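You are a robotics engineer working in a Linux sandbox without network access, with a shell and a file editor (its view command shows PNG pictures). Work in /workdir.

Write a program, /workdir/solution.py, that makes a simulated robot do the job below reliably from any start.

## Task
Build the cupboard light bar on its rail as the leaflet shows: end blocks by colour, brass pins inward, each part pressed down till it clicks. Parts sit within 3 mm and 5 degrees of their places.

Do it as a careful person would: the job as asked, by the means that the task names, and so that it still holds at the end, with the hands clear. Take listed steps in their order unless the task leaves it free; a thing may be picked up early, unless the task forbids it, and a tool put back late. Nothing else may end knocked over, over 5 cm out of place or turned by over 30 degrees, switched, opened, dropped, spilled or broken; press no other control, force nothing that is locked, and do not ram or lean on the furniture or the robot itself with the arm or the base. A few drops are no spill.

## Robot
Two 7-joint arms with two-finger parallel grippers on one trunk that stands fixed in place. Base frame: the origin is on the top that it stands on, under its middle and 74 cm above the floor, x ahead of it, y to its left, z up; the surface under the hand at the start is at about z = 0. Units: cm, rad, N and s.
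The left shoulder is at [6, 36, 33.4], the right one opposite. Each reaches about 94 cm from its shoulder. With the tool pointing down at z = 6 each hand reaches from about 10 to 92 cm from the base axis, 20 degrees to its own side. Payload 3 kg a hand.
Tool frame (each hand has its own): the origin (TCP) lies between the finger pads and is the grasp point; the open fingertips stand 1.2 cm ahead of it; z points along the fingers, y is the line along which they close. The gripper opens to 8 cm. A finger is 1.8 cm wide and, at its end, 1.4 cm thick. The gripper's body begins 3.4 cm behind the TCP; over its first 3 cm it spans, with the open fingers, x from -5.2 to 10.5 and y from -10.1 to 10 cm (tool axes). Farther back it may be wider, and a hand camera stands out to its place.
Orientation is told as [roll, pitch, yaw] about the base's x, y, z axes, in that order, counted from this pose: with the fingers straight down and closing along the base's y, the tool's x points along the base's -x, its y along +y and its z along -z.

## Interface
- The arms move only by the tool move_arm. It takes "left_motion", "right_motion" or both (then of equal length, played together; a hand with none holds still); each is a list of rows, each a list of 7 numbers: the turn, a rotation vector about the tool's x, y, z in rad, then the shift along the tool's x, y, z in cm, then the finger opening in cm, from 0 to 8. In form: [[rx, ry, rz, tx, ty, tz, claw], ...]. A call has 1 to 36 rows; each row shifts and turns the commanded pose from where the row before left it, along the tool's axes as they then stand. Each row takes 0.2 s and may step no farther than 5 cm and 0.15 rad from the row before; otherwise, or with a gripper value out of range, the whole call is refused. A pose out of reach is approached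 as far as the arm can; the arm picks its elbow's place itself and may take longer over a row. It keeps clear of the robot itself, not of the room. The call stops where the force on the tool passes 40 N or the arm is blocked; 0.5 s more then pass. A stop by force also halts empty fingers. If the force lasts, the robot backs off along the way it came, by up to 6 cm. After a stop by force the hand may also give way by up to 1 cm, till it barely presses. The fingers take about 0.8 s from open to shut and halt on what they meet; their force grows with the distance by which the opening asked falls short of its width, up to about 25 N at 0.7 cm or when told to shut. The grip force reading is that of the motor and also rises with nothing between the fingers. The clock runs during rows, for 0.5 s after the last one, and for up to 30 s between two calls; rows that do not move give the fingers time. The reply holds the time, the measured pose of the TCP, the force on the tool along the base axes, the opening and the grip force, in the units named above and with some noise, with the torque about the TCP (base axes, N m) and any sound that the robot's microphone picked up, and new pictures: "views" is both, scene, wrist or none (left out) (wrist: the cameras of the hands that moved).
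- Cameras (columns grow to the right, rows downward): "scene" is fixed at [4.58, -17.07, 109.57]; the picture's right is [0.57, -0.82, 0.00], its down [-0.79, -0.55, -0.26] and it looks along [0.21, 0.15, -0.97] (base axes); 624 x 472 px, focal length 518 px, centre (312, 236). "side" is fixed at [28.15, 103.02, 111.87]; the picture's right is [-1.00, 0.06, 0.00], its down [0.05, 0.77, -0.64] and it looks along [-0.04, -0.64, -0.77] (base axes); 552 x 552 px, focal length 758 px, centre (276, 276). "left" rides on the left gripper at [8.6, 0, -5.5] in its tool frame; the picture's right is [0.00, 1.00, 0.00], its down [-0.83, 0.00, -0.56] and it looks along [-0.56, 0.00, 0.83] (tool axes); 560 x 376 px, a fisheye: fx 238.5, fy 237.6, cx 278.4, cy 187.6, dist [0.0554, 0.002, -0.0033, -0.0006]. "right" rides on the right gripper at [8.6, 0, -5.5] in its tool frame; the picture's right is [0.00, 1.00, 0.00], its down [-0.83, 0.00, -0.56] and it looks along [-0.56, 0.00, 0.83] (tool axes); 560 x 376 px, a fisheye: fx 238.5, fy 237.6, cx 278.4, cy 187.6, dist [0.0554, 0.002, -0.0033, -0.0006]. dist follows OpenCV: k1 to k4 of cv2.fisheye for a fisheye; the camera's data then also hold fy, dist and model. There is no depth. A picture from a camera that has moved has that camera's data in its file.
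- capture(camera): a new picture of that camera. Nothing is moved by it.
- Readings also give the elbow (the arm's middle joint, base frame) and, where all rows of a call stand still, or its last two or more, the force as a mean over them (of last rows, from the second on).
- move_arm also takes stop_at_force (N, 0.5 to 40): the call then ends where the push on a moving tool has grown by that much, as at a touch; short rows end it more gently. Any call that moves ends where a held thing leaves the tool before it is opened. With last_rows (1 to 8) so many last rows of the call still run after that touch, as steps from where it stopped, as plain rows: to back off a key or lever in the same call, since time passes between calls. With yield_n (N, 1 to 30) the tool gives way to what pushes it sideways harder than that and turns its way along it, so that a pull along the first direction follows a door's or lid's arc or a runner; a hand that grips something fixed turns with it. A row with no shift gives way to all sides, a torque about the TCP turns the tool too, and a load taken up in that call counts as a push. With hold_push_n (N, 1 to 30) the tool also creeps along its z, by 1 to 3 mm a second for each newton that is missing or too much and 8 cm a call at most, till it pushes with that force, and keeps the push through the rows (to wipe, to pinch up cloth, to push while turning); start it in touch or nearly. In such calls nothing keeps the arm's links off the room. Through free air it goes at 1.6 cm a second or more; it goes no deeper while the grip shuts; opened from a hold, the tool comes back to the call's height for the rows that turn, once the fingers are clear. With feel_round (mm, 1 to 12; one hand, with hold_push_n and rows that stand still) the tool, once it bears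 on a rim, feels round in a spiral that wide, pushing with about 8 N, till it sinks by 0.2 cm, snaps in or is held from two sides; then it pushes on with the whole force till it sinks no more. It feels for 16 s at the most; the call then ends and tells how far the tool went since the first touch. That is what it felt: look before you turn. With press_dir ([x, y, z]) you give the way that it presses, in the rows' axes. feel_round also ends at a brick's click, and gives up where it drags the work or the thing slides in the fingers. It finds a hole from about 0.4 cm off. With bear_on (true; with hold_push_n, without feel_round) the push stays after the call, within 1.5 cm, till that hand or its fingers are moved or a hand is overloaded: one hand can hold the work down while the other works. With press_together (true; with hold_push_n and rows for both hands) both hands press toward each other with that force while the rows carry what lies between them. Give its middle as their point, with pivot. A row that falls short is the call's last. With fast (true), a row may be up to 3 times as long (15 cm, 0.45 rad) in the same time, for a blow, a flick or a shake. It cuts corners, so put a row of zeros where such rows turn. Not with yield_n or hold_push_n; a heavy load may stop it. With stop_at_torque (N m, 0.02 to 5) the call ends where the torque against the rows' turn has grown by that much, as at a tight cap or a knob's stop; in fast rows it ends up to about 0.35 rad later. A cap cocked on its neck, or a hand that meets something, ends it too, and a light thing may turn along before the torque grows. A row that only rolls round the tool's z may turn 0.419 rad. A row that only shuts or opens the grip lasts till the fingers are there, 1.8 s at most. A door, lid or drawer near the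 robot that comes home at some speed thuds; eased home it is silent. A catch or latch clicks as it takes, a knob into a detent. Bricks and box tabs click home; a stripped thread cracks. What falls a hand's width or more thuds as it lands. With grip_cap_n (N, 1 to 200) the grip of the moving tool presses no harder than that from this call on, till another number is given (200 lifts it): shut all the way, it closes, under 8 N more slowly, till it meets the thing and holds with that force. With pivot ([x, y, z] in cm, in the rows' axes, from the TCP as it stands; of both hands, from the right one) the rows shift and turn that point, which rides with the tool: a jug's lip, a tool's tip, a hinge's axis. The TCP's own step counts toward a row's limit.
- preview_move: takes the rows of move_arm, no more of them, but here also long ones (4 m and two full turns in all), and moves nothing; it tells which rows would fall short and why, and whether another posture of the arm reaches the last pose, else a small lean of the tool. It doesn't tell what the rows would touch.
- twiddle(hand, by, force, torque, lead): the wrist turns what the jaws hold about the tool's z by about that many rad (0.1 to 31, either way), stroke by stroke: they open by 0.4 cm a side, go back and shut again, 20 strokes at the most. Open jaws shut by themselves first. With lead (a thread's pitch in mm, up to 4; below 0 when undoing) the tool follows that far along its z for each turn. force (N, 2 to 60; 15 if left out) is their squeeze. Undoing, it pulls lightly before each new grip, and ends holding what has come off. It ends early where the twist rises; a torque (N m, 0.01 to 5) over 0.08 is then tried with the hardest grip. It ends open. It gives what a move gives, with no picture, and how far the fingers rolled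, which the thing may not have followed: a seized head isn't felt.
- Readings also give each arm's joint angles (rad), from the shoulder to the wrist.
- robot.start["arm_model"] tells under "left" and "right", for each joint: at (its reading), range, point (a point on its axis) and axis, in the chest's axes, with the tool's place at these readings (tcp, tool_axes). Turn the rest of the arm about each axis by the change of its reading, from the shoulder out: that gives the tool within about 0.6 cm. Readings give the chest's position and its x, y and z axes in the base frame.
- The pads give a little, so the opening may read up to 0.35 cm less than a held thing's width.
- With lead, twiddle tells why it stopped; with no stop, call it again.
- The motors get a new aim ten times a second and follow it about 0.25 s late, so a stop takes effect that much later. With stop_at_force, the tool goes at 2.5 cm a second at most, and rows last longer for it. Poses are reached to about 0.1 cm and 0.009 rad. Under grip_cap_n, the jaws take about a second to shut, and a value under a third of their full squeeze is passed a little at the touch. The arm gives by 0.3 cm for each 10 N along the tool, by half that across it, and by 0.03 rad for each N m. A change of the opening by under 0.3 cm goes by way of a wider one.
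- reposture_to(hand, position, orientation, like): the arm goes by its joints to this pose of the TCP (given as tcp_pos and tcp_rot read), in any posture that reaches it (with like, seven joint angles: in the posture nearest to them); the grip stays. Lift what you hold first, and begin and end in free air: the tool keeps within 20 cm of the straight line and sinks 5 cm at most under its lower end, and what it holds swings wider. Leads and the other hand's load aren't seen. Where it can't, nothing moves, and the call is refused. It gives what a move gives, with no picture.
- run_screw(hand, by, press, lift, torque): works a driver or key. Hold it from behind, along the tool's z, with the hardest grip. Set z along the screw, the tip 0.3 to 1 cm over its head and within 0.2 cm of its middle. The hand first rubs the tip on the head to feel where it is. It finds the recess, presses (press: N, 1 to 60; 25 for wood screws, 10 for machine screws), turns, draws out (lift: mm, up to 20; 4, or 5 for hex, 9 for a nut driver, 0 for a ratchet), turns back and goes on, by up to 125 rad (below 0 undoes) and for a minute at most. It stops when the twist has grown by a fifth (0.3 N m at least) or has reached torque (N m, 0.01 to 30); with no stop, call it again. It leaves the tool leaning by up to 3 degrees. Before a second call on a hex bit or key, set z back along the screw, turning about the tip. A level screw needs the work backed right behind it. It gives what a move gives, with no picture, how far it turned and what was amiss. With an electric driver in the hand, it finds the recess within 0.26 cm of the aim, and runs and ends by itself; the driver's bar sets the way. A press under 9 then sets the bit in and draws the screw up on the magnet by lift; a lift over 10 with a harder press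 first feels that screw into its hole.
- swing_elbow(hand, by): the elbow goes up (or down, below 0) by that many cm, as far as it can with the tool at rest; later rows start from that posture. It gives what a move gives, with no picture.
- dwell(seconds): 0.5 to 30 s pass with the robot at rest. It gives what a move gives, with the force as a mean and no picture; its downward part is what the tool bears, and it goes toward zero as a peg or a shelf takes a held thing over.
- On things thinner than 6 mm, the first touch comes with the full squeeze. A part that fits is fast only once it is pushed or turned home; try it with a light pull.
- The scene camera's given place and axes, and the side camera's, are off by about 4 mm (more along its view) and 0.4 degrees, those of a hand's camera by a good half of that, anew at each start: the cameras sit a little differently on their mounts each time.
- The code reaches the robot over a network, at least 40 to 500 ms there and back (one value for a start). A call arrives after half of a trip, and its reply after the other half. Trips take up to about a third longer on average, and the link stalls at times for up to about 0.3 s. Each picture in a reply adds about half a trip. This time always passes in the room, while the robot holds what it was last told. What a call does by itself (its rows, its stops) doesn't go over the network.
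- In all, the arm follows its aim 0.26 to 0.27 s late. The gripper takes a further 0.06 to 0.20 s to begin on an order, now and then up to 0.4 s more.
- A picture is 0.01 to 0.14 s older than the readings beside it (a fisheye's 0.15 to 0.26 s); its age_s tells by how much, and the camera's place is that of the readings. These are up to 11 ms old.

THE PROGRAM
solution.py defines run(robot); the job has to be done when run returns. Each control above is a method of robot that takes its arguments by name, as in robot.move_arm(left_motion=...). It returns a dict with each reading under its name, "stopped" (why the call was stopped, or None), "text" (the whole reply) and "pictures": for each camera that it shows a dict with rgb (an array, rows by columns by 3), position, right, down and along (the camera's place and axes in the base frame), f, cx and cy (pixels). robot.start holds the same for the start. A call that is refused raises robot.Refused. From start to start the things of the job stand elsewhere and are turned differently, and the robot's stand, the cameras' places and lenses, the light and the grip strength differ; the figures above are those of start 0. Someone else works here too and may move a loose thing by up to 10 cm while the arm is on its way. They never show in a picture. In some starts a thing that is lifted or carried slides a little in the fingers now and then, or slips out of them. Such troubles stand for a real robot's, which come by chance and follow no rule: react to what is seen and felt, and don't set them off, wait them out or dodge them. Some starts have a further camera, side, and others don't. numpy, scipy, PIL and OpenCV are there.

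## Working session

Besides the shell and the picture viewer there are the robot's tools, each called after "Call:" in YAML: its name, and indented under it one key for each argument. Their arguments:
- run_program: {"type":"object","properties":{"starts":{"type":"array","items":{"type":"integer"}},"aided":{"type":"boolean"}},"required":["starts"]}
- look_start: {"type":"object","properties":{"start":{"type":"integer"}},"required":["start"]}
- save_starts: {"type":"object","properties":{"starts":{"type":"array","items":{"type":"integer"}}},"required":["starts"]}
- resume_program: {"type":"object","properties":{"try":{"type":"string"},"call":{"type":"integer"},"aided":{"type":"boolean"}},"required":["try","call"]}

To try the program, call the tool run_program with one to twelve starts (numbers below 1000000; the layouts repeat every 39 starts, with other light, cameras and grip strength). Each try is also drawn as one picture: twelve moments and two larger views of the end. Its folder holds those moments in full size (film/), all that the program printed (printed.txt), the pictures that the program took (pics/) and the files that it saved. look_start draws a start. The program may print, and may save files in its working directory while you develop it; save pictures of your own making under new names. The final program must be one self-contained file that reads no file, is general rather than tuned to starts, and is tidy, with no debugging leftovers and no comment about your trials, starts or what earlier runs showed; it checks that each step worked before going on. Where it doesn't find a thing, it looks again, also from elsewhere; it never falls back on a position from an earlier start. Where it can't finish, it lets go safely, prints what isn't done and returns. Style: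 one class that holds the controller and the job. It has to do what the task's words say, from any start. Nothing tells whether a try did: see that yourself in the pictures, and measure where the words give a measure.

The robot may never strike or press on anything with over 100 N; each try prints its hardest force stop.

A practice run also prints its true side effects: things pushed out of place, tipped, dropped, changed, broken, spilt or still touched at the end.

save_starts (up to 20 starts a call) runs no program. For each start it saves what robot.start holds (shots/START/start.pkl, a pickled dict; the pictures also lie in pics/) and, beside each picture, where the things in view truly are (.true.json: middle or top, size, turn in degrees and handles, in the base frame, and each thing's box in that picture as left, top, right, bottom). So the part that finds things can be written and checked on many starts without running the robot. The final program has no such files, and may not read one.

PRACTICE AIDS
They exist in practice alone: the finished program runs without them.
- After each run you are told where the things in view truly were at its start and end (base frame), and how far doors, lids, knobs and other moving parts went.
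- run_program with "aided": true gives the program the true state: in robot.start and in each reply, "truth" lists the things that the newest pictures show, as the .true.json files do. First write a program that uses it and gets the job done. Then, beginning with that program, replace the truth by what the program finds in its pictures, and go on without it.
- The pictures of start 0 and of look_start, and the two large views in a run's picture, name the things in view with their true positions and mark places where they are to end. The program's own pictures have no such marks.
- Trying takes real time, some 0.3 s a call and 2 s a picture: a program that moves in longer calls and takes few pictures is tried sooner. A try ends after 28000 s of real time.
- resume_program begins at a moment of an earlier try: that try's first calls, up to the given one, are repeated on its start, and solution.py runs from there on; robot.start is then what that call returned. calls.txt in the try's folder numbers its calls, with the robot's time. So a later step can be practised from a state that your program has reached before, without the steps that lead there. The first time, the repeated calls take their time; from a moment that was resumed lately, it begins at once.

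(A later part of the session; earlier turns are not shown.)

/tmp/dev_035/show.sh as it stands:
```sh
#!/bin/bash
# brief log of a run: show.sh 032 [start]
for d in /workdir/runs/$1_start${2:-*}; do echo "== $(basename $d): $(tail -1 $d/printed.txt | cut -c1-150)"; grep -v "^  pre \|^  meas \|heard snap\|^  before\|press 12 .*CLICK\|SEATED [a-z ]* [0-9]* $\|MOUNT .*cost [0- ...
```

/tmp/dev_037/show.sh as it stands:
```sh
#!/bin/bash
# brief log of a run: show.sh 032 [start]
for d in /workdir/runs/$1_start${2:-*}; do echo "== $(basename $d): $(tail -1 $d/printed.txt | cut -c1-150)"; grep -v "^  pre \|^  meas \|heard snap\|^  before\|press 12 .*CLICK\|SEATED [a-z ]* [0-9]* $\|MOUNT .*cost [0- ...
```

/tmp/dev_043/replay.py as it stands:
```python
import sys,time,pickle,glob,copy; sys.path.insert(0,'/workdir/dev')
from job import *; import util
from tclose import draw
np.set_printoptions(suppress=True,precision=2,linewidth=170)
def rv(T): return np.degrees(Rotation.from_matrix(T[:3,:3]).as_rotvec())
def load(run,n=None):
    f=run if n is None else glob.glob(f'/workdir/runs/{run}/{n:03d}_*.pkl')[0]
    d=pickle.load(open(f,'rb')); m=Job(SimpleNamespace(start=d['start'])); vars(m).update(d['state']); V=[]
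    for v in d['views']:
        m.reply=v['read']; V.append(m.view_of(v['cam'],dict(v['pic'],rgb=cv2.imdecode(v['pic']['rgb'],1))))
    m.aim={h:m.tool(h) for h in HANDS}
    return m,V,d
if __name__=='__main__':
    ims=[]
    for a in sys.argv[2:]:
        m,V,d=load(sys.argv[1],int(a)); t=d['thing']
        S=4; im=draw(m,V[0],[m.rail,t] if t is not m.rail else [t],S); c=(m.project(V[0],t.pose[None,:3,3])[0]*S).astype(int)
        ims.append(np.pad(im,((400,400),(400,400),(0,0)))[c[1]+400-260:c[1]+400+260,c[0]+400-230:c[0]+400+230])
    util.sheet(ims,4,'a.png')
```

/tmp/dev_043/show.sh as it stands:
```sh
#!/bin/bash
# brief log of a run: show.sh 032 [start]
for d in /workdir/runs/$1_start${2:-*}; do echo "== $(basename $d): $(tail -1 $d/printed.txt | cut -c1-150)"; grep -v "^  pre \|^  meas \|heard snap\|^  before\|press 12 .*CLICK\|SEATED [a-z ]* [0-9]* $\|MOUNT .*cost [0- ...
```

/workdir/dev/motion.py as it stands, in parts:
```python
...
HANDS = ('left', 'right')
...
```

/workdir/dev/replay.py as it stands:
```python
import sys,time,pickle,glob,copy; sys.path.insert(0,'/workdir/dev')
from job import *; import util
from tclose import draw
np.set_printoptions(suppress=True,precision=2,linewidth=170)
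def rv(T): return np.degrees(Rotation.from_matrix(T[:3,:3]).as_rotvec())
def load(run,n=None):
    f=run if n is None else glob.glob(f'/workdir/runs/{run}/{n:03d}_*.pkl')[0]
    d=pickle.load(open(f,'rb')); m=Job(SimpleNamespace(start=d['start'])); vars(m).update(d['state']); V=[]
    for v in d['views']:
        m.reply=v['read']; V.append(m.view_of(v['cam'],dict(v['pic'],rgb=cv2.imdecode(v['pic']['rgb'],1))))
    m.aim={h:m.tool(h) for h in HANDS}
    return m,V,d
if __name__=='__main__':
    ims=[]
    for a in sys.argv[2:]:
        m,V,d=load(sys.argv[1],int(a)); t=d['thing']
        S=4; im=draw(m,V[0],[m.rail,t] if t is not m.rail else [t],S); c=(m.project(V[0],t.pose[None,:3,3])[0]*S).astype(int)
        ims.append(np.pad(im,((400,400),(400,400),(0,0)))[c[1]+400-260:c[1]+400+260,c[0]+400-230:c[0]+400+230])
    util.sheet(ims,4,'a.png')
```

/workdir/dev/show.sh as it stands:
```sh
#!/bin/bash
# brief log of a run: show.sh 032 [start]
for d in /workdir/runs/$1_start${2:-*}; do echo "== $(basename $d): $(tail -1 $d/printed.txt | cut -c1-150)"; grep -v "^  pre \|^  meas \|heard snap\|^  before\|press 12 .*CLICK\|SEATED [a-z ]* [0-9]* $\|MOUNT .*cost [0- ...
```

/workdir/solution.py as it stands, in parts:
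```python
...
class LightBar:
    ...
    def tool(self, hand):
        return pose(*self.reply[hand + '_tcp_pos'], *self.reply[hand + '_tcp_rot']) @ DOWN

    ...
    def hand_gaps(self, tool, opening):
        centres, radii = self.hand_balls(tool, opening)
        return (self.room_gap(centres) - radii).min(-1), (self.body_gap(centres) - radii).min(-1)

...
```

```bash
cd /workdir/dev; W=200 ./show.sh 045; grep -h " pre " ../runs/045*/log.txt; cat > z1.py <<'EOF'
from replay import *
# force on the tool in every saved picture of recent runs: any unexpected touch?
for f in sorted(glob.glob('/workdir/runs/04[3-9]_*/*.pkl')+glob.glob('/workdir/runs/05*/*.pkl')):
    if 'round' in f: continue
    d=pickle.load(open(f,'rb'))
    for v in d['views']:
        F=max(np.linalg.norm(v['read'][h+'_force']) for h in HANDS)
        if F>4: print(f[14:],v['cam'],v['read']['time'],F.round(1))
EOF
python z1.py; python build.py flip.py
```

```text
== 045_start147: CLEAR
50 survey #1 views 14 loose 15 lost 0 seated 0 wall 74.5 rail [28.45 15.46] -90.0 sup 0.75 goal False cpu 5
  77 looked round #2 [15.65 41.14] 5
77 SLIDE link [15.7 41.1] -> [16.7 40.1  0. ]  left cost 79.2 grip [-1.2 -0.3  2.8] [1. 0.] [1. 0.] q [-1.7  0.9  1.3  2.9 -1.   1.7  0.6]
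  88 it found no way there; nothing moved
  88 PREVIEW left hand would fall short: row 7 (row 7: the arm would meet the robot's body; short by 0.9 cm and 0.07 rad; another posture of the arm reaches the last pose)
  88 plan fails
88 SLIDE link [15.7 41.1] -> [16.7 40.1  0. ]  right cost 79.5 grip [-1.2 -0.3  2.8] [1. 0.] [1. 0.] q [1.  1.2 0.4 1.  0.7 1.1 1.1]
  118 slid [ 0.79 -0.97  0.01] of [ 0.81 -1.04  0.  ]
168 survey #4 views 14 loose 15 lost 0 seated 0 wall 75.0 rail [28.45 15.48] -90.0 sup 0.73 goal False cpu 15
168 SLIDE link [16.4 40.1] -> [23.4 37.1  0. ]  left cost 62.7 grip [-1.3  0.6  3.2] [ 0.85 -0.3 ] [ 0.85 -0.3 ] q [ 1.6  1.1 -1.3  2.9  1.   1.6 -1.2]
  189 it found no way there; nothing moved
  191 REPLY ["left hand out of reach, approached as far as the arm can: row 5 (row 5: the arm would meet the robot's body; short by 0.3 cm and 0.0 rad)"]
  191 plan fails
191 SLIDE link [16.4 40.1] -> [23.4 37.1  0. ]  left cost 66.6 grip [-0.1 -0.6  3.2] [-0.68 -0.3 ] [-0.68 -0.3 ] q [-2.2  1.1  1.5  3.  -1.1  1.6 -2. ]
  204 it found no way there; nothing moved
  204 PREVIEW left hand would fall short: row 19, 20 (row 19: the arm would meet the robot's body; short by 1.3 cm and 0.035 rad; another posture of the arm reaches the last pose)
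  204 plan fails
204 SLIDE link [16.4 40.1] -> [23.4 37.1  0. ]  left cost 66.8 grip [-1.2  0.4  3.2] [ 0.85 -0.3 ] [ 0.85 -0.3 ] q [-0.2 -0.  -0.   3.  -0.1  1.1 -0.4]
  211 PREVIEW left hand would fall short: row 1 (row 1: the arm would meet the robot's body; short by 6.4 cm and 0.0 rad; no clear posture reaches the last pose from here; it does with the tool turned
  211 plan fails
211 SLIDE link [16.4 40.1] -> [17.4 39.1  0. ]  right cost 68.4 grip [-0.4 -0.6  3.3] [-0.68 -0.45] [-0.68 -0.45] q [ 0.9  1.3  0.8  1.   0.   1.1 -2.4]
  237 slid [ 0.75 -0.85 -0.02] of [ 0.83 -0.91 -0.  ]
289 survey #6 views 14 loose 15 lost 0 seated 0 wall 74.5 rail [28.44 15.49] -90.0 sup 0.73 goal False cpu 26
289 SLIDE link [17.1 39.2] -> [24.1 36.2  0. ]  right cost 46.6 grip [-1.1  0.8  3.2] [ 0.85 -0.3 ] [ 0.85 -0.3 ] q [1.  1.2 0.4 0.9 0.5 1.3 1.5]
  304 PREVIEW right hand would fall short: row 1 (row 1: the arm would meet the robot's body; short by 6.2 cm and 0.0 rad; no clear posture reaches the last pose from here)
  304 plan fails
304 SLIDE link [17.1 39.2] -> [23.1 37.2  0. ]  right cost 46.8 grip [-1.   0.8  3.2] [ 0.85 -0.3 ] [ 0.85 -0.3 ] q [1.2 1.1 0.  1.1 0.9 1.3 1.4]
  305 PREVIEW right hand would fall short: row 1 (row 1: the arm would meet the robot's body; short by 6.4 cm and 0.0 rad; no clear posture reaches the last pose from here)
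  305 plan fails
305 SLIDE link [17.1 39.2] -> [23.1 37.2  0. ]  right cost 47.8 grip [-1.1  0.8  3.2] [ 0.85 -0.3 ] [ 0.85 -0.3 ] q [0.8 1.4 0.8 0.9 0.  1.3 1.7]
  315 PREVIEW right hand would fall short: row 1 (row 1: the arm would meet the robot's body; short by 6.2 cm and 0.0 rad; no clear posture reaches the last pose from here)
  315 plan fails
315 SLIDE link [17.1 39.2] -> [24.1 40.2  0. ]  right cost 53.0 grip [-0.9  0.6  3.2] [ 0.85 -0.3 ] [ 0.85 -0.3 ] q [1.  1.1 0.4 1.2 0.6 1.1 1.5]
  323 it found no way there; nothing moved
  323 PREVIEW right hand would fall short: row 3 (row 3: the arm would meet the robot's body; short by 0.5 cm and 0.0 rad; no clear posture reaches the last pose from here)
  323 plan fails
323 SLIDE link [17.1 39.2] -> [23.1 37.2  0. ]  left cost 55.0 grip [-1.2  0.7  3.2] [ 0.85 -0.3 ] [ 0.85 -0.3 ] q [-2.   1.1  1.3  2.9 -0.9  1.6  0.4]
  339 it found no way there; nothing moved
  365 slid [ 5.97 -1.94 -0.02] of [ 5.88 -1.94  0.  ]
420 survey #8 views 14 loose 15 lost 0 seated 0 wall 75.0 rail [28.45 15.44] -90.0 sup 0.73 goal False cpu 37
== 045_start69: CLEAR
61 survey #1 views 14 loose 15 lost 0 seated 0 wall 74.5 rail [28.46 15.47] -90.0 sup 0.74 goal False cpu 5
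  91 looked round #2 [15.69 41.12] 5
91 SLIDE link [15.7 41.1] -> [16.7 40.1  0. ]  left cost 78.1 grip [-1.2 -0.3  2.8] [1. 0.] [1. 0.] q [-1.7  0.9  1.3  2.9 -1.   1.7  0.6]
  103 it found no way there; nothing moved
  103 PREVIEW left hand would fall short: row 6, 7 (row 6: the arm would meet the robot's body; short by 0.4 cm and 0.017 rad; another posture of the arm reaches the last pose)
  103 plan fails
103 SLIDE link [15.7 41.1] -> [16.7 40.1  0. ]  right cost 78.2 grip [-1.2 -0.3  2.8] [1. 0.] [1. 0.] q [1.2 1.1 0.1 1.1 1.1 1.2 1. ]
  138 slid [ 0.69 -0.91  0.  ] of [ 0.81 -1.01  0.  ]
198 survey #4 views 14 loose 15 lost 0 seated 0 wall 75.0 rail [28.44 15.46] -90.0 sup 0.73 goal False cpu 14
198 SLIDE link [16.4 40.2] -> [23.4 37.2  0. ]  left cost 64.2 grip [-1.2  0.4  3.2] [ 0.85 -0.3 ] [ 0.85 -0.3 ] q [-2.   1.   1.3  2.9 -1.   1.6  0.4]
  222 it found no way there; nothing moved
  222 PREVIEW left hand would fall short: row 5 (row 5: the arm would meet the robot's body; short by 1.2 cm and 0.035 rad; no clear posture reaches the last pose from here; it does with the tool turn
  222 plan fails
222 SLIDE link [16.4 40.2] -> [23.4 37.2  0. ]  left cost 69.2 grip [-1.3  0.4  3.2] [ 0.85 -0.3 ] [ 0.85 -0.3 ] q [ 1.6  1.1 -1.3  2.9  1.   1.6 -1.2]
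  236 it found no way there; nothing moved
  266 slid [ 6.75 -3.01 -0.03] of [ 6.91 -3.03  0.  ]
330 survey #6 views 14 loose 15 lost 0 seated 0 wall 74.5 rail [28.45 15.46] -90.0 sup 0.77 goal False cpu 24
  pre #3 sup 1.00 [-0.16 -0.12] -0.1
  pre #5 sup 1.00 [-0.2   0.02] 0.7
  pre #7 sup 1.00 [-0.13  0.02] 0.9
  pre #3 sup 1.00 [-0.18 -0.05] 2.0
  pre #5 sup 1.00 [-0.06 -0.03] 1.7
044_start108/003_pre.pkl right 113.5 27.9
044_start30/005_pre.pkl right 227.3 12.2
044_start69/003_pre.pkl right 122.5 6.3
1846 lines
```

Call:
run_program:
  starts: [33,35]

```text
start 33: the program ran to its end; ended at 1067 s after 579 calls; force stops 0; side effects: none; picture: runs/046_start33/film.png
truly, at the start (base frame, cm): light rail middle [28.5, 5.5, 0.6], turned -90.0 degrees; lamp module middle [18.5, 1.7, 1.1], turned 148.0 degrees; lamp module middle [35.0, 10.8, 1.1], turned -77.0 degrees; lamp module middle [14.6, -9.2, 1.1], turned 105.0 degrees; lamp module middle [36.0, -8.8, 1.1], turned -92.0 degrees; power block middle [35.8, 31.4, 1.1], turned -127.0 degrees; sensor block middle [42.3, -21.7, 1.1], turned -109.0 degrees; link piece middle [42.8, 20.2, 0.7], turned -146.0 degrees; link piece middle [43.7, 12.4, 0.7], turned -51.0 degrees; link piece middle [48.7, -24.7, 0.7], turned 37.0 degrees; link piece middle [35.9, -26.3, 0.7], turned -40.0 degrees; link piece middle [44.2, 33.9, 0.7], turned -16.0 degrees; opal cover middle [59.6, 39.7, 1.2], turned -38.0 degrees; opal cover middle [43.0, -8.3, 1.2], turned 8.0 degrees; opal cover middle [44.4, 4.3, 1.2], turned -69.0 degrees; opal cover middle [59.0, -21.9, 1.2], turned 64.0 degrees
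truly, at the end (base frame, cm): light rail middle [28.5, 5.5, 0.6], turned -90.0 degrees; lamp module middle [18.5, 1.7, 1.1], turned 148.0 degrees; lamp module middle [35.0, 10.8, 1.1], turned -77.0 degrees; lamp module middle [14.6, -9.2, 1.1], turned 105.0 degrees; lamp module middle [19.1, 13.1, 1.1], turned -103.0 degrees; power block middle [36.0, 35.7, 1.1], turned 90.0 degrees; sensor block middle [42.3, -21.7, 1.1], turned -109.0 degrees; link piece middle [36.0, -0.6, 0.7], turned -90.0 degrees; link piece middle [43.7, 12.4, 0.7], turned -51.0 degrees; link piece middle [48.7, -24.7, 0.7], turned 37.0 degrees; link piece middle [35.9, -26.3, 0.7], turned -40.0 degrees; link piece middle [44.2, 33.9, 0.7], turned -16.0 degrees; opal cover middle [59.6, 39.7, 1.2], turned -38.0 degrees; opal cover middle [43.0, -8.3, 1.2], turned 8.0 degrees; opal cover middle [44.4, 4.3, 1.2], turned -69.0 degrees; opal cover middle [59.0, -21.9, 1.2], turned 64.0 degrees
ALL FLAT 15

start 35: the program ran to its end; ended at 1596 s after 741 calls; force stops 0; side effects: none; picture: runs/046_start35/film.png
truly, at the start (base frame, cm): light rail middle [30.3, 46.8, 0.6], turned -92.0 degrees; lamp module middle [51.7, 76.3, 1.1], turned -80.0 degrees; lamp module middle [21.7, 44.2, 1.1], turned 96.0 degrees; lamp module middle [37.2, 42.2, 1.1], turned -94.0 degrees; lamp module middle [45.1, 24.6, 1.1], turned -83.0 degrees; power block middle [38.1, 76.2, 1.1], turned -94.0 degrees; sensor block middle [37.5, 15.1, 1.1], turned 57.0 degrees; link piece middle [14.1, 49.9, 0.7], turned -112.0 degrees; link piece middle [43.3, 65.1, 0.7], turned 62.0 degrees; link piece middle [58.4, 15.2, 0.7], turned -143.0 degrees; link piece middle [31.4, 14.3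, 0.7], turned 149.0 degrees; link piece middle [16.8, 66.3, 0.7], turned -46.0 degrees; opal cover middle [15.2, 75.4, 1.2], turned 10.0 degrees; opal cover middle [44.6, 53.2, 1.2], turned -52.0 degrees; opal cover middle [44.6, 41.7, 1.2], turned -112.0 degrees; opal cover middle [45.0, 33.9, 1.2], turned 1.0 degrees
truly, at the end (base frame, cm): light rail middle [30.3, 46.8, 0.6], turned -92.0 degrees; lamp module middle [51.7, 76.3, 1.1], turned -80.0 degrees; lamp module middle [21.7, 44.2, 1.1], turned 96.0 degrees; lamp module middle [25.4, 62.7, 1.1], turned -78.0 degrees; lamp module middle [45.1, 24.6, 1.1], turned -83.0 degrees; power block middle [40.0, 65.1, 1.1], turned 89.0 degrees; sensor block middle [37.5, 15.1, 1.1], turned 57.0 degrees; link piece middle [14.1, 49.9, 0.7], turned -112.0 degrees; link piece middle [47.6, 65.7, 0.7], turned 92.0 degrees; link piece middle [58.4, 15.2, 0.7], turned -143.0 degrees; link piece middle [31.4, 14.3, 0.7], turned 149.0 degrees; link piece middle [38.0, 46.8, 0.7], turned -89.0 degrees; opal cover middle [15.2, 75.4, 1.2], turned 10.0 degrees; opal cover middle [44.6, 53.2, 1.2], turned -52.0 degrees; opal cover middle [44.6, 41.7, 1.2], turned -112.0 degrees; opal cover middle [45.0, 33.9, 1.2], turned 1.0 degrees
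ALL FLAT 15
```

```bash
cd /workdir/dev; for s in 33 35; do W=210 ./show.sh 046 $s | sed -n '/NOW BACK/,$p' | grep -v survey; done
```

```text
  649 NOW BACK [('link', array([-1., -0., -0.])), ('power block', array([-1.,  0.,  0.])), ('lamp', array([-0.  , -0.5 , -0.87]))]
649 LAY power block [17.9 13.3] -> [36.  35.3  0.7] up [-1.  0.  0.] -> [-0.33  0.    0.94] right cost 13.6 grip [-2.7  0.   0.7] [-0.38 -0.  ] [0.85 0.  ] q [ 1.   0.4  0.3  2.1  0.1  1.  -2.7]
  775 tumbled #15 power block views 4 spot [35.98 35.71  0.7 ] middle [35.98 35.75  0.7 ] up [ 0. -0.  1.] yaw 89 sup 1.00 ev 169
  796 tumbled #16 link views 4 spot [ 36.05 -15.97   1.61] middle [ 36.   -15.94   1.4 ] up [-1.    0.   -0.01] yaw -96 sup 0.89 ev 138
  823 tumbled #17 lamp views 4 spot [40.14 23.27  1.07] middle [40.05 23.14  1.23] up [ 0.    0.49 -0.87] yaw -91 sup 0.89 ev 134
823 LAY link [ 36.  -16.6] -> [36.  -0.9  0.8] up [-1.    0.   -0.01] -> [-0.6  0.   0.8] left cost 11.2 grip [-1.8  0.   0.7] [0. 0.] [0.93 0.  ] q [ 1.   0.5  0.1  2.  -0.1  0.6 -0.5]
  930 tumbled #20 link views 4 spot [36.05 -0.61  0.7 ] middle [36.06 -0.58  0.7 ] up [-0.  0.  1.] yaw 90 sup 0.98 ev 155
  949 tumbled #21 lamp views 4 spot [40.1  23.21  0.93] middle [40.05 23.15  1.19] up [-0.   -0.51 -0.86] yaw 89 sup 0.88 ev 134
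949 LAY lamp [40.4 23.1] -> [20.6 15.2  4.6] up [-0.   -0.51 -0.86] -> [-0.8  -0.5   0.33] right cost 32.9 grip [-3.  -1.1 -0.3] [-0.38 -0.3 ] [1.   0.62] q [ 1.2  0.6 -0.1  2.1 -0.1 -0.1 -0.5]
  1067 tumbled #24 lamp views 4 spot [19.12 13.09  0.7 ] middle [19.09 13.11  0.7 ] up [-0.  0.  1.] yaw 77 sup 0.99 ev 335
  837 NOW BACK [('link', array([ 0.01, -0.05, -1.  ])), ('power block', array([-0.06,  0.02, -1.  ])), ('lamp', array([0., 0., 1.]))]
  864 looked round #14 [44.13 72.88] 6
864 LAY power block [40.2 73.2] -> [16.5 64.4  2.3] up [-0.06  0.02 -1.  ] -> [-0.98  0.01 -0.2 ] left cost 16.7 grip [-0.1  0.  -0.6] [-0.38  0.  ] [0.93 0.  ] q [-1.4  0.6  0.6  2.1 -0.4  1.  -2.9]
  1003 tumbled #16 power block views 4 spot [16.15 64.78  2.37] middle [16.22 64.54  2.  ] up [-1. -0.  0.] yaw 94 sup 0.90 ev 177
  1038 tumbled #17 link views 4 spot [44.09 72.9   0.7 ] middle [44.12 72.86  0.71] up [ 0.   -0.01 -1.  ] yaw -178 sup 1.00 ev 160
1038 LAY power block [16.7 64.1] -> [40.  64.7  0.5] up [-1. -0.  0.] -> [-0.25 -0.    0.97] left cost 11.5 grip [-2.7 -0.   0.7] [0.93 0.  ] [-0.38  0.  ] q [-1.1  0.2 -0.5  2.6  0.8  1.2  0.2]
  1182 tumbled #20 power block views 4 spot [39.96 65.19  0.7 ] middle [39.99 65.17  0.7 ] up [ 0. -0.  1.] yaw 89 sup 1.00 ev 170
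  1214 tumbled #21 link views 4 spot [44.08 72.89  0.7 ] middle [44.12 72.85  0.66] up [-0.01  0.01 -1.  ] yaw 2 sup 0.92 ev 134
1214 LAY link [44.1 72.9] -> [38.  49.6  1.8] up [-0.01  0.01 -1.  ] -> [-0.95  0.   -0.32] left cost 14.5 grip [-0.   0.  -0.6] [-0.38  0.  ] [0.85 0.  ] q [-1.5  0.5  0.7  2.4 -0.1  0.  -0.8]
  1337 tumbled #24 link views 4 spot [37.97 48.12  0.7 ] middle [37.99 48.09  0.64] up [-0.01  0.02 -1.  ] yaw -90 sup 1.00 ev 160
1337 LAY link [38.  48.1] -> [38.  25.6  1.8] up [-0.01  0.02 -1.  ] -> [-0.95  0.01 -0.33] left cost 16.7 grip [-0.   0.  -0.6] [-0.38  0.  ] [0.85 0.  ] q [-0.4  0.1 -0.   2.7  0.7  0.6 -2.6]
  1464 tumbled #27 link views 4 spot [37.99 25.63  1.52] middle [38.01 25.54  1.37] up [-1.   -0.01  0.  ] yaw -163 sup 0.87 ev 131
1464 LAY link [38.  26.2] -> [38.  47.2  0.6] up [-1.   -0.01  0.  ] -> [-0.47 -0.    0.88] left cost 12.7 grip [-2.1 -0.   0.7] [0.7 0. ] [-0.38  0.  ] q [ 0.2  0.2  0.4  2.6 -0.8  1.  -0.3]
  1596 tumbled #30 link views 4 spot [37.94 46.89  0.7 ] middle [37.97 46.85  0.7 ] up [-0. -0.  1.] yaw 91 sup 1.00 ev 160
```

```bash
cd /workdir/dev; cat > z1.py <<'EOF'
from replay import *
m,V,d=load('044_start30',5); T=m.tool('right'); print(m.reply['right_opening'],[m.hand_gaps(T,o)[1].round(2) for o in (0,2,3,4.5)])
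EOF
python z1.py; python build.py final; python -m pyflakes ../solution.py; python - <<'EOF'
import ast,re
s=open('/workdir/solution.py').read(); t=ast.parse(s)
for f in ast.walk(t):
    if isinstance(f,ast.FunctionDef):
        st={n.id for n in ast.walk(f) if isinstance(n,ast.Name) and isinstance(n.ctx,ast.Store)}|{a.arg for a in f.args.args}
        ld={n.id for n in ast.walk(f) if isinstance(n,ast.Name) and isinstance(n.ctx,ast.Load)}
        if st-ld-{'_','self'}: print(f.name,st-ld)
        if len(re.findall(r'\b'+f.name+r'\b',s))<2: print('unused def',f.name)
for n in t.body:
    if isinstance(n,ast.Assign):
        for x in ast.walk(n.targets[0]):
            if isinstance(x,ast.Name) and len(re.findall(r'\b'+x.id+r'\b',s))<2: print('unused const',x.id)
L=[len(l) for l in s.split('\n')]; print(max(L),sum(l>140 for l in L),sum(l>150 for l in L))
EOF
sed -n 75,113p sight.py; sed -n 174,386p sight.py
```

```text
4.33 [np.float64(1.06), np.float64(0.45), np.float64(0.16), np.float64(-0.24)]
1727 lines
unused def __init__
166 25 7
        edges = [box_edges(*body, 'dark', OUTLINE, 0.35), box_edges((-3.375, -0.92, 0), (3.375, 0.92, 1.42), 'bright', PRINT)]
        edges += [box_edges((x - 0.255, -0.255, 0), (x + 0.255, 0.255, 1.45), 'orange', PRINT) for x in np.arange(-2, 3) * 1.3]
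        return np.vstack(edges + [holes]), [body, pin(-4.25), pin(4.25)]
    if kind == 'link':
        return np.vstack([box_edges(*body, 'orange', OUTLINE, 0.12), holes]), [body]
    if kind == 'cover':
        roof = ((-length, -1.5, 2 + BEVEL), (length, 1.5, height))
        walls = [((-length, y, BEVEL), (length, y + 0.3 - 2 * BEVEL, 2)) for y in (-width, 1.5 + BEVEL)]
        edges = [box_edges(*box, 'any', CREASE) for box in (body, roof, *walls)] + [openings([0], length, 1.5)]
        return np.vstack([rows[rows[:, 3 + axis] == 1] for rows, axis in zip(edges, (0, 1, 2, 2, 0))]), [body]
    if kind != 'rail':
        edges = np.vstack([box_edges(*body, 'red' if kind == 'power block' else 'blue', CREASE), holes])
        return edges, [body, pin(1.35), ((-1.75, -0.75, 1.4), (-0.25, 0.75, 2.25))]
    edges = box_edges((-24.7, -2.18, 0), (24.7, 2.18, 0.85), 'bright', OUTLINE, 0.5)
    edges, boxes = [edges[edges[:, 3] == 1]], [((-24.7, y - 0.14, 0), (24.7, y + 0.14, 0.85)) for y in (-2.04, 2.04)]
    for end, tint in ((-1, 'red'), (1, 'blue')):
        boxes.append(((end * 24.97 - 0.25, -width, BEVEL), (end * 24.97 + 0.25, width, height)))
        cap = box_edges(*boxes[-1], tint, OUTLINE)
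        edges += [cap[abs(cap[:, 0]) > 24.8], box_edges((end * 22.39 - 2.19, -1.68, 0), (end * 22.39 + 2.19, 1.68, 0.51), tint, PRINT)]
    return np.vstack(edges), boxes


def hidden(eye, points, solids):
    """Which points lie behind one of the boxes, as seen from the eye."""
    out = np.zeros(len(points), bool)
    for frame, boxes in solids:
        origin = (eye - frame[:3, 3]) @ frame[:3, :3]
        rays = (points - eye) @ frame[:3, :3] + 1e-9
        low, high = (np.swapaxes(boxes, 0, 1)[:, :, None] - origin) / rays
        enter, leave = np.minimum(low, high).max(-1), np.maximum(low, high).min(-1)
        out |= ((enter < leave) & (leave > 0) & ((1 - enter) * np.linalg.norm(rays, axis=1) > 0.15)).any(0)
    return out


def leverage(frame, points, gradient):
    """How the misses of points that ride with a frame change with its shifts and turns."""
    return np.hstack([gradient @ frame[:3, :3], np.cross(points - frame[:3, 3], gradient) @ frame[:3, :3]])


    def colours(self, view, bench):
        """Per pixel, how well (0 to 255) it matches each colour class, judged against the table's own colour."""
        rgb = cv2.GaussianBlur(view.rgb.astype(np.float32), (0, 0), 0.7) + 3
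        coarse = cv2.resize(rgb, bench.shape[::-1], interpolation=cv2.INTER_AREA)
        blueness, light = np.log(coarse[..., 2] / coarse[..., 0]), np.log(coarse.mean(2))
        hues = self.table_hues[view.camera]
        if bench.sum() > 300 and view.frame[2, 3] > 25:
            hue = np.percentile(blueness[bench], 70, method='nearest')
            for _ in range(5):
                hue = blueness[bench & (abs(blueness - hue) < 0.03)].mean()
            hues.append(hue)
        table = abs(blueness - np.median(hues or [0.04])) < 0.035
        table = table & bench if (table & bench).sum() > 50 else table | (table.sum() < 50)
        table &= abs(light - np.percentile(light[table], 50, method='nearest')) < 0.35
        level = np.median(light[table])
        weight = table.astype(np.float32)
        local = level + cv2.GaussianBlur((light - level) * weight, (0, 0), 9) / (cv2.GaussianBlur(weight, (0, 0), 9) + 0.02)
        tone = np.median(coarse[table] / coarse[table].mean(1, keepdims=True), 0)
        red, green, blue = np.moveaxis(rgb / tone / np.exp(cv2.resize(local, rgb.shape[1::-1]))[..., None], -1, 0)
        light, warmth = np.log((red + green + blue) / 3), np.log(red / blue)
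        hue = (green - blue) / np.maximum(red - blue, 0.05)
        smooth = cv2.GaussianBlur(warmth, (0, 0), 1.0)
        vivid, dull = ramp(warmth, 0.35, 0.75), ramp(abs(warmth), 0.5, 0.3)
        classes = np.dstack([
            ramp(smooth, 0.06, 0.03) * ramp(smooth, -0.16, -0.1) * ramp(light, -0.6, -0.4) * ramp(light, 0.3, 0.2),
            vivid * ramp(hue, 0.2, 0.3) * ramp(hue, 0.54, 0.47), vivid * ramp(hue, 0.27, 0.17) * ramp(light, -1.4, -1.1),
            ramp(warmth, -0.35, -0.6) * ramp(light, -1.3, -1.0), dull * ramp(light, -0.4, -0.7),
            dull * ramp(light, 0.08, 0.24) * ramp(smooth, 0.02, 0.05), np.ones_like(light)])
        return np.rint(255 * classes * view.free[..., None]).astype(np.uint8)

    def camera_frame(self, view):
        return view.frame @ self.mounts[view.camera]

    def project(self, view, points):
        frame = self.camera_frame(view)
        x, y, z = (frame[:3, :3].T @ (points - frame[:3, 3]).reshape(-1, 3).T)
        radius = np.sqrt(x * x + y * y) + 1e-9
        scale = view.lens(np.minimum(np.arctan2(radius, z), 1.5)) / radius
        return (view.centre + view.focal * np.c_[x * scale, y * scale]).reshape(points.shape[:-1] + (2,))

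    @staticmethod
    def sample(image, pixels):
        pixels = pixels.astype(np.float32)
        return cv2.remap(image, pixels[..., 0], pixels[..., 1], cv2.INTER_LINEAR).astype(np.float32)

    def top_view(self, views, grid, height):
        """The colour classes on a level plane, averaged over the views; the last channel tells what was seen at all."""
        points = np.dstack([grid, np.full(grid.shape[:2], height)])
        total = 0
        for view in views:
            rays = view.frame[:3, 3] - points
            weight = (rays[..., 2] / np.linalg.norm(rays, axis=2)) ** 4 + 1e-3
            total = total + self.sample(view.colours, self.project(view, points)) * weight[..., None].astype(np.float32)
        return total / (total[..., -1:] + 1e-4)

    @staticmethod
    def match(layers, limit, step):
        """Peaks of a template made of nested rectangles; each layer: map, weight, outer and inner half sizes."""
        reach = int(max(np.hypot(*layer[2]) for layer in layers) / step) + 1
        x, y = np.meshgrid(*[np.arange(-reach, reach + 1) * step] * 2, indexing='ij')
        turns, scores = np.radians(np.arange(0, 180, 10)), []
        for turn in turns:
            u, v = abs(x * np.cos(turn) + y * np.sin(turn)), abs(y * np.cos(turn) - x * np.sin(turn))
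            score = 0
            for image, weight, *sizes in layers:
                outer, inner = (ramp(np.minimum(a - u, b - v), -step / 2, step / 2) * (a > 0) for a, b in sizes)
                score = score + weight * cv2.matchTemplate(np.pad(image, reach), np.float32((outer - inner) / (outer - inner).sum()), cv2.TM_CCORR)
            scores.append(score)
        best = np.max(scores, 0)
        peaks = np.argwhere((best > limit) & (best == ndimage.maximum_filter(best, int(2.5 / step))))
        return sorted(((best[i, j], i, j, turns[np.argmax([s[i, j] for s in scores])]) for i, j in peaks), reverse=True)[:8]

    def candidates(self, views, low, high):
        """Likely poses of things that lie flat in this rectangle of the table, best first."""
        step = 0.25
        grid = np.dstack(np.meshgrid(np.arange(low[0], high[0], step), np.arange(low[1], high[1], step), indexing='ij'))
        foot, top, roof = (self.top_view(views, grid, height) for height in (0.2, 1.35, 2.3))
        found = []
        for kind in PLACES:
            half, none = np.array(SIZE[kind][:2]), (0, 0)
            if kind == 'lamp':
                shade = top[..., DARK] - top[..., WHITE]
                layers = [(shade, 0.7, half, (3.5, 1.0)), (shade, -0.4, (3.3, 0.8), none), (np.minimum(foot, top)[..., DARK], -0.5, half + 0.7, half)]
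            else:
                colour = {'link': ORANGE, 'power block': RED, 'sensor block': BLUE, 'cover': WHITE}[kind]
                image = roof[..., WHITE] if kind == 'cover' else np.minimum(foot, top)[..., colour].copy()
                layers = [(image, 1.3 if 'block' in kind else 1, half, none), (image, -1, half + 0.7, half)]
            layers.append((np.maximum(foot, roof)[..., TABLE], 0.4, half + 1.6, half + 0.6))
            found += [SimpleNamespace(kind=kind, pose=pose(*grid[i, j], yaw=turn), score=score) for score, i, j, turn in self.match(layers, 0.72, step)]
        return found

    def find_pin(self, block, views):
        """Turns a block's frame so that its x points at the brass pin, away from the black knob."""
        if 'block' not in block.kind:
            return
        spots = apply(block.pose, np.array([[(end + dx, dy, 1.8) for dx, dy in product((-0.3, 0, 0.3), repeat=2)] for end in (1, -1)]))
        vote = 0
        for view in views:
            pixels = self.project(view, spots)
            ahead, behind = self.sample(view.rgb, pixels).max(2).mean(1)
            vote += self.sample(view.free, pixels).min() * (ahead - behind) / np.sum((view.frame[:3, 3] - block.pose[:3, 3]) ** 2) ** 2
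        block.pose = block.pose @ pose(yaw=np.pi * (vote < 0))

    def find_foot(self, part, views):
        """Turns the frame of a link or a block over if that puts its foot where two dark holes are seen, or away from a face without."""
        if part.kind != 'link' and 'block' not in part.kind:
            return
        ring = np.array([(np.cos(turn), np.sin(turn), 0) for turn in np.arange(12) * np.pi / 6])
        rings = np.array([ring * radius + (end * HOLES[part.kind], 0, 0) for radius in (0.1, 0.55) for end in (1, -1)])
        frames, votes = [part.pose, part.pose @ pose(z=SIZE[part.kind][2], roll=np.pi)], [0, 0]
        for view, (index, frame) in product(views, enumerate(frames)):
            ray, pixels = frame[:3, 3] - view.frame[:3, 3], self.project(view, apply(frame, rings))
            facing = ray @ frame[:3, 2] / np.linalg.norm(ray)
            if facing > 0.2 and self.sample(view.free, pixels).min() > 0.99:
                inner, outer = np.median(self.sample(view.rgb, pixels).max(2), 1).reshape(2, 2)
                votes[index] += facing * (ramp((inner / (outer + 1)).max(), 0.9, 0.6) - 0.5)
        part.pose = frames[np.argmax(votes)]

    def find_parts(self, views, low, high, doubt):
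        """The parts that lie flat on the table within this rectangle, the surest first."""
        parts = [part for part in self.candidates(views, low, high) if self.box_gap(self.rail, part.pose[:3, 3]) > 0.1]
        if parts:
            self.fit(parts + [self.rail], views, (0.6, 0.4, 0.25, 0.15, 0.1), calibrate=('scene',) + HANDS, doubt=doubt)
        found = []
        for part in sorted(parts, key=lambda part: -part.support - part.score):
            if part.support > 0.5 and all(self.box_gap(other, part.pose[:3, 3]) > 0.1 for other in found):
                found.append(part)
                self.find_pin(part, views)
        return found

    def tinted(self, kind, view):
        """The view with a single colour class, that of a kind of part; it counts less where a known thing may be its cause."""
        image = cv2.morphologyEx(np.clip(view.colours @ np.float32(LOOKS[kind]) / 255, 0, 1), cv2.MORPH_CLOSE, np.ones((7, 7)))
        known = np.zeros_like(image)
        for thing in self.things():
            if thing.kind in (kind, 'rail') or {kind, thing.kind} == {'lamp', 'cover'}:
                rings = self.project(view, apply(thing.pose, outline(thing.kind))).reshape(-1, 4, 2)
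                for piece in np.hstack([rings[1:], rings[:-1]]):
                    cv2.fillConvexPoly(known, cv2.convexHull(piece.astype(np.int32)), 1)
        return SimpleNamespace(**{**vars(view), 'colours': np.dstack([image * (1 - 0.35 * known), view.free])})

    def colour_boxes(self, kind, views, spot, reach):
        """Poses near a spot, in any attitude, in which all views show a part's box filled with its colour; best first.
        Colour counts less over the robot and over what has stood about from the first."""
        step, half = 0.3, np.multiply(SIZE[kind], (1, 1, 0.5))
        across = np.arange(-reach - half[0], reach + half[0], step)
        grid = np.dstack(np.meshgrid(spot[0] + across, spot[1] + across, indexing='ij'))
        cells = np.stack([np.dstack([grid, np.full(grid.shape[:2], z)]) for z in np.arange(step / 2, 8, step)], 2)
        views = [self.tinted(kind, view) for view in views]
        volume = np.dstack([self.top_view(views, grid, z)[..., 0] for z in cells[0, 0, :, 2]]) ** 2
        clutter = np.minimum(self.room_gap(cells[:, :, :1], at_first=True), self.body_gap(cells[:, :, :1]))
        volume *= 0.4 + 0.6 * ramp(clutter - 0.4 * cells[..., 2], -0.6, 0.2)
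        for thing in self.things():
            volume[self.box_gap(thing, cells) < 0] = 0
        lattice = np.array(list(product(np.linspace(-1, 1, int(half[0]) + 2), (-1, 0, 1), (-1, 0, 1))))
        lattice = lattice[abs(lattice).max(1) == 1]
        chance = volume.ravel() ** 3 * (abs(cells[..., :2] - spot[:2]).max(-1) < reach).ravel() + 1e-9
        centres = self.random.choice(cells.reshape(-1, 3), 3000, p=chance / chance.sum())
        boxes = pose(*centres.T, *self.random.uniform(-1, 1, (3, 3000)) * ((np.pi,), (1.6 if half[0] < 4 else 0.5,), (np.pi,)))
        for spread in np.geomspace(1, 0.1, 12):
            inside, around = (ndimage.map_coordinates(volume, np.moveaxis(apply(boxes, lattice * (half + margin)) - cells[0, 0, 0], -1, 0) / step, order=1).mean(1)
                              for margin in (-0.2, 0.5))
            order = np.argsort(0.5 * around - inside)
            kept = order[:1]
            while len(kept) < 12:
                alike = abs(abs(np.linalg.inv(boxes[kept[-1]]) @ boxes[order])[:, :3] - np.eye(4)[:3]) @ (1, 1, 1, 0.4)
                order = order[alike.max(1) > 0.6]
                kept = np.r_[kept, order[:1] if len(order) else kept[:1]]
            best = boxes[kept]
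            jitter = self.random.normal(size=(6, 100, 1)) * spread * np.array([0.6, 0.6, 0.6, 0.5, 0.8 / half[0], 0.8 / half[0]])[:, None, None]
            boxes = np.concatenate([best, (best @ pose(*jitter)).reshape(-1, 4, 4)])
        return best

    def find_tumbled(self, kind, views, spot):
        """The pose of the part of this kind that lies near the spot in whatever attitude; None if there is none."""
        centre, parts, mounts = pose(z=SIZE[kind][2] / 2), [], self.mounts
        rolls = pose(roll=np.arange(4) * np.pi / 2)
        boxes = (self.colour_boxes(kind, views, spot, 4)[:, None] @ rolls).reshape(-1, 4, 4)
        for _ in range(3):
            for box in boxes:
                parts.append(SimpleNamespace(kind=kind, pose=box @ np.linalg.inv(centre)))
                self.fit(parts[-1:], views, (0.6, 0.4, 0.2, 0.15), [FREE])
            best = max(parts, key=lambda part: part.evidence)
            self.mounts, parts = dict(mounts), [best]
            self.fit(parts, views, (0.2, 0.15), [FREE], HANDS, 0.15)
            jitter = pose(*self.random.normal(size=(6, 4, 1)) * np.array([0.5, 0.3, 0.4, 0.4, 0.08, 0.08])[:, None, None] * [[0], [1], [1], [1]])
            boxes = (best.pose @ centre @ jitter @ rolls).reshape(-1, 4, 4)
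        self.find_foot(best, views)
        level = SimpleNamespace(kind=kind, pose=flattened(best.pose))
        if best.pose[2, 2] > 0.95 and best.pose[2, 3] < 0.4:
            self.fit([level], views, (0.3, 0.2, 0.15), [FLAT], HANDS, 0.15)
            best = level if level.support > best.support - 0.06 else best
        self.find_pin(best, views)
        self.mounts = mounts
        debug(self, 'tumbled', views, best, spot)
        return (flattened(best.pose) if lies_flat(best) else best.pose) if best.support > 0.55 else None

    def things(self, but=None):
        """All that is known to lie on the table or to sit on the rail."""
        for part in self.seated:
            part.pose = self.rail.pose @ part.place
        return [thing for thing in self.loose + [self.rail] + self.seated if thing is not but]

    def model(self, thing):
        """Edges and boxes of a thing; the rail's include the parts that sit on it."""
        edges, boxes = self.shapes[thing.kind]
        for part in self.seated if thing.kind == 'rail' else ():
            more, solids = self.shapes[part.kind]
            more = more.copy()
            more[:, :3] = apply(part.place, more[:, :3])
            more[:, 3:12] = (more[:, 3:12].reshape(-1, 3) @ part.place[:3, :3].T).reshape(-1, 9)
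            edges, boxes = np.vstack([edges, more]), boxes + list(np.sort(apply(part.place, np.array(solids)), 1))
        return edges, boxes
python3.13: No module named pyflakes
```

```bash
cd /workdir/dev; sed -n 464,541p sight.py
```

```text
    def find_rail(self, views):
        """The rail, known by its red and its blue end; None if these views don't show it."""
        step = 0.4
        grid = np.dstack(np.meshgrid(np.arange(0, 70, step), np.arange(-90, 120, step), indexing='ij'))
        top = self.top_view(views, grid, 0.6)
        ends = []
        for colour in (RED, BLUE):
            image = cv2.GaussianBlur(top[..., colour], (0, 0), 1.2 / step)
            peaks = (image > 0.2) & (image == ndimage.maximum_filter(image, 9))
            ends.append(grid[peaks][np.argsort(-image[peaks])[:6]])
        rails = []
        for red, blue, along in product(*ends, (0, 0.9, -0.9) if self.seated else (0,)):
            if 43.3 < np.linalg.norm(blue - red) < (49.5 if self.seated else 47.3):
                rails.append(SimpleNamespace(kind='rail', pose=pose(*(red + blue) / 2, yaw=np.arctan2(*(blue - red)[::-1])) @ pose(along)))
                self.fit(rails[-1:], views, (1.0, 0.6, 0.3))
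        return max((rail for rail in rails if rail.support > 0.3), key=lambda rail: rail.support, default=None)

    def table_seen(self, views, points):
        """For each point, whether some view sees the bare table through it."""
        seen = np.zeros(len(points), bool)
        for view in views:
            open_ = np.flatnonzero(~seen & (points[:, 2] < view.frame[2, 3] - 3))
            pixels = np.rint(self.project(view, points[open_])).astype(int)
            seen[open_] = view.table[tuple(np.clip(pixels[:, ::-1] + 1, 0, np.subtract(view.table.shape, 1)).T)]
        return seen

    def find_wall(self, views):
        """The wall stands where the table that is seen ends."""
        grid = np.stack(np.meshgrid(np.arange(0, 100, 0.5), np.arange(-60, 100, 1.), [0.], indexing='ij'), -1)
        counts = self.table_seen(views, grid.reshape(-1, 3)).reshape(grid.shape[:2]).sum(1)
        self.wall = 0.5 * np.argmax(np.r_[np.ones(90), counts[90:] >= 6, 0] == 0)

    def map_room(self, views, parts):
        """Carves away all space through which the table was seen; what is left, but for rail and parts, may be occupied."""
        first = self.field is None
        if first:
            self.corner = np.array([0, self.rail.pose[1, 3] - 70, CELL])
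        shape = (int(self.wall / CELL) + 4, int(140 / CELL), int(CLUTTER_HEIGHT / CELL))
        ground = self.corner + CELL * np.dstack([*np.indices(shape[:2]), np.zeros(shape[:2])])
        allowed = (self.body_gap(ground) > 3) & (ground[..., 0] > 3)
        for thing, level in product([self.rail] + parts, (0, 3, 6)):
            allowed &= self.box_gap(thing, ground + (0, 0, CELL * level)) > 1.3
        solid = np.zeros(shape, bool)
        for level in range(shape[2]):
            solid[allowed, level] = ~self.table_seen(views, ground[allowed] + (0, 0, CELL * level))
            solid[..., level] = ndimage.binary_opening(solid[..., level], np.ones((2, 2)))
            allowed = solid[..., level].copy()
            if level % 3:
                allowed[1:] |= solid[:-1, :, level]
        self.add_leaflet(solid, ground[:, 0, 0], ground[0, :, 1])
        nearest = ndimage.distance_transform_edt(~solid, return_distances=False, return_indices=True)
        self.field = np.sqrt(sum(np.float32(a - b) ** 2 for a, b in zip(nearest, np.indices(shape, np.int32, sparse=True)))) * CELL - CELL / 2
        if first:
            self.first_field = self.field

    def add_leaflet(self, solid, x, y):
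        """No view carves the space above the leaning leaflet, so it is put in as a slope from its long straight foot."""
        ground, z = solid[..., 0], CELL * np.arange(1, solid.shape[2] + 1)
        deep = ndimage.uniform_filter1d(ground.astype(float), int(7 / CELL), axis=0, origin=-int(3.5 / CELL))
        deep = ground & (deep > 0.75) & (x > self.rail.pose[0, 3] + 5)[:, None]
        front = x[deep.argmax(0)]
        rows = deep.any(0) & (front < self.wall - 10) & (abs(y - self.rail.pose[1, 3]) < 36)
        lines = np.array(list(product(np.arange(-0.3, 0.3, 0.01), np.arange(20, 70, 0.5))))
        hits = rows & (abs(lines[:, :1] * (y - y.mean()) + lines[:, 1:] - front) < 0.6)
        rows = hits[hits.sum(1).argmax()]
        if rows.sum() * CELL > 25:
            depth = (x[:, None] - np.polyval(np.polyfit(y[rows], front[rows], 1), y))[..., None]
            aside = abs(y - np.median(y[rows]))[:, None]
            under = z < LEAFLET_SLOPE * (depth + 0.6)
            solid &= under | (aside > 25) | (depth < -1)
            solid |= under & (aside < 20) & (z < CLUTTER_HEIGHT - 1)

    def box_gap(self, thing, points):
        length, width, height = SIZE[thing.kind]
        height = height if thing.kind in ('rail', 'link') else 2.3
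        local = (points - thing.pose[:3, 3]) @ thing.pose[:3, :3] - (0, 0, height / 2)
        outside = abs(local) - (length, width, height / 2)
        return np.linalg.norm(np.maximum(outside, 0), axis=-1) + np.minimum(outside.max(-1), 0)
```

```bash
cd /workdir/dev; for f in motion sight plan job; do awk -v f=$f 'length>140 && !/debug\(/ {print f":"NR": "$0}' $f.py; done
```

```text
motion:191:         centres = [points[:, [joint]] - SIDE[hand] * np.array(balls)[:, :2] @ axes[:, [limb, joint]] for joint, (limb, balls) in LIMBS.items()]
motion:353:         cost = 20 * np.maximum(0, 3 - free) + 20 * np.maximum(0, -apart) + np.maximum(0, 13 - lowest) + abs(line[:, 0] - line[:, -1]).max(1) / 4 + 1.5
sight:137:         lens = (lambda angle: angle * np.polyval([*picture['dist'][::-1], 1], angle * angle)) if picture.get('model') == 'fisheye' else np.tan
sight:139:                                focal=np.array([picture['f'], picture.get('fy', picture['f'])]), centre=np.array([picture['cx'], picture['cy']]))
sight:162:             boxes = [((-3, -10.5, -11), (3, 10.5, -3.2))] + [((-4.5, -4.5, -30), (4.5, 4.5, -11)), ((-5, -2, -9), (11, 2, -4))] * (hand != camera)
sight:240:                 score = score + weight * cv2.matchTemplate(np.pad(image, reach), np.float32((outer - inner) / (outer - inner).sum()), cv2.TM_CCORR)
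sight:256:                 layers = [(shade, 0.7, half, (3.5, 1.0)), (shade, -0.4, (3.3, 0.8), none), (np.minimum(foot, top)[..., DARK], -0.5, half + 0.7, half)]
sight:262:             found += [SimpleNamespace(kind=kind, pose=pose(*grid[i, j], yaw=turn), score=score) for score, i, j, turn in self.match(layers, 0.72, step)]
sight:334:             inside, around = (ndimage.map_coordinates(volume, np.moveaxis(apply(boxes, lattice * (half + margin)) - cells[0, 0, 0], -1, 0) / step, order=1).mean(1)
sight:343:             jitter = self.random.normal(size=(6, 100, 1)) * spread * np.array([0.6, 0.6, 0.6, 0.5, 0.8 / half[0], 0.8 / half[0]])[:, None, None]
sight:359:             jitter = pose(*self.random.normal(size=(6, 4, 1)) * np.array([0.5, 0.3, 0.4, 0.4, 0.08, 0.08])[:, None, None] * [[0], [1], [1], [1]])
sight:515:         self.field = np.sqrt(sum(np.float32(a - b) ** 2 for a, b in zip(nearest, np.indices(shape, np.int32, sparse=True)))) * CELL - CELL / 2
plan:52:             (0, np.pi), (0, 1, -1, 2, -2)[:5 if awkward else 3], PITCHES[:9 if free else 4], ROLLS[:(3 if lies_flat(thing) else 7) if free else 1]))).T
plan:83:             clear = np.isfinite(np.concatenate([self.stance_cost(batch, 0, self.things(thing)) for batch in np.array_split(tools, len(rolls))]))
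plan:97:         toward = np.maximum(0, np.dstack([-frames[..., 2, :3], frames[..., 2, :3]]) / (length, width, height - weight, length, width, weight)) ** 6
plan:142:         cost += sum(5 * (cdist(fingertips(picks, openings).reshape(-1, 3), snag).reshape(len(picks), -1).min(1) < 1.5) for snag in self.snags)
plan:176:             over_rail = (abs(apply(np.linalg.inv(self.rail.pose), frames[..., :3, 3])[..., 1]) < 4).mean(1) * np.linalg.norm(line[-1] - line[0])
plan:242:             offers.append((part, self.rail.pose @ places, np.array([2.0 * (part.kind == 'lamp' and not self.leeway(place)) for place in places])))
plan:289:         cost = np.vstack([price[easy] - price.min() + self.stance_cost(batch, openings[easy], self.things(part)) for batch in np.array_split(tools, 8)])
plan:309:             cost = np.minimum(ahead, later) + straight + sum(15 * (np.linalg.norm((goals - old)[..., :2, 3], axis=-1) < 2) for old in part.detours)
plan:329:         shifts = np.array([shift for shift in product(np.arange(-4.4, 4.5, 0.8), np.arange(-3, 3.1, 1.5), np.arange(-0.3, 0.31, 0.05)) if np.hypot(*shift[:2]) < 4.5])
job:71:         pairs = sorted((np.linalg.norm(middle(old) - middle(new)), i, j) for i, old in enumerate(known) for j, new in enumerate(found) if old.kind == new.kind)
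job:95:                 self.extra_views += thinned(self.gaze(self.overview(x - 11 * np.cos(facing), y - 11 * np.sin(facing), CLUTTER_HEIGHT + 6, facing)
job:135:             if len(tried) < 12 and not any(other.hand == plan.hand and abs(other.posture - plan.posture).max() < near for other, near in tried):
job:184:         require(-0.45 < self.reply[plan.hand + '_opening'] - plan.width < plan.opening - plan.width - 0.6, f'the {plan.thing.kind} is not in the hand')
```

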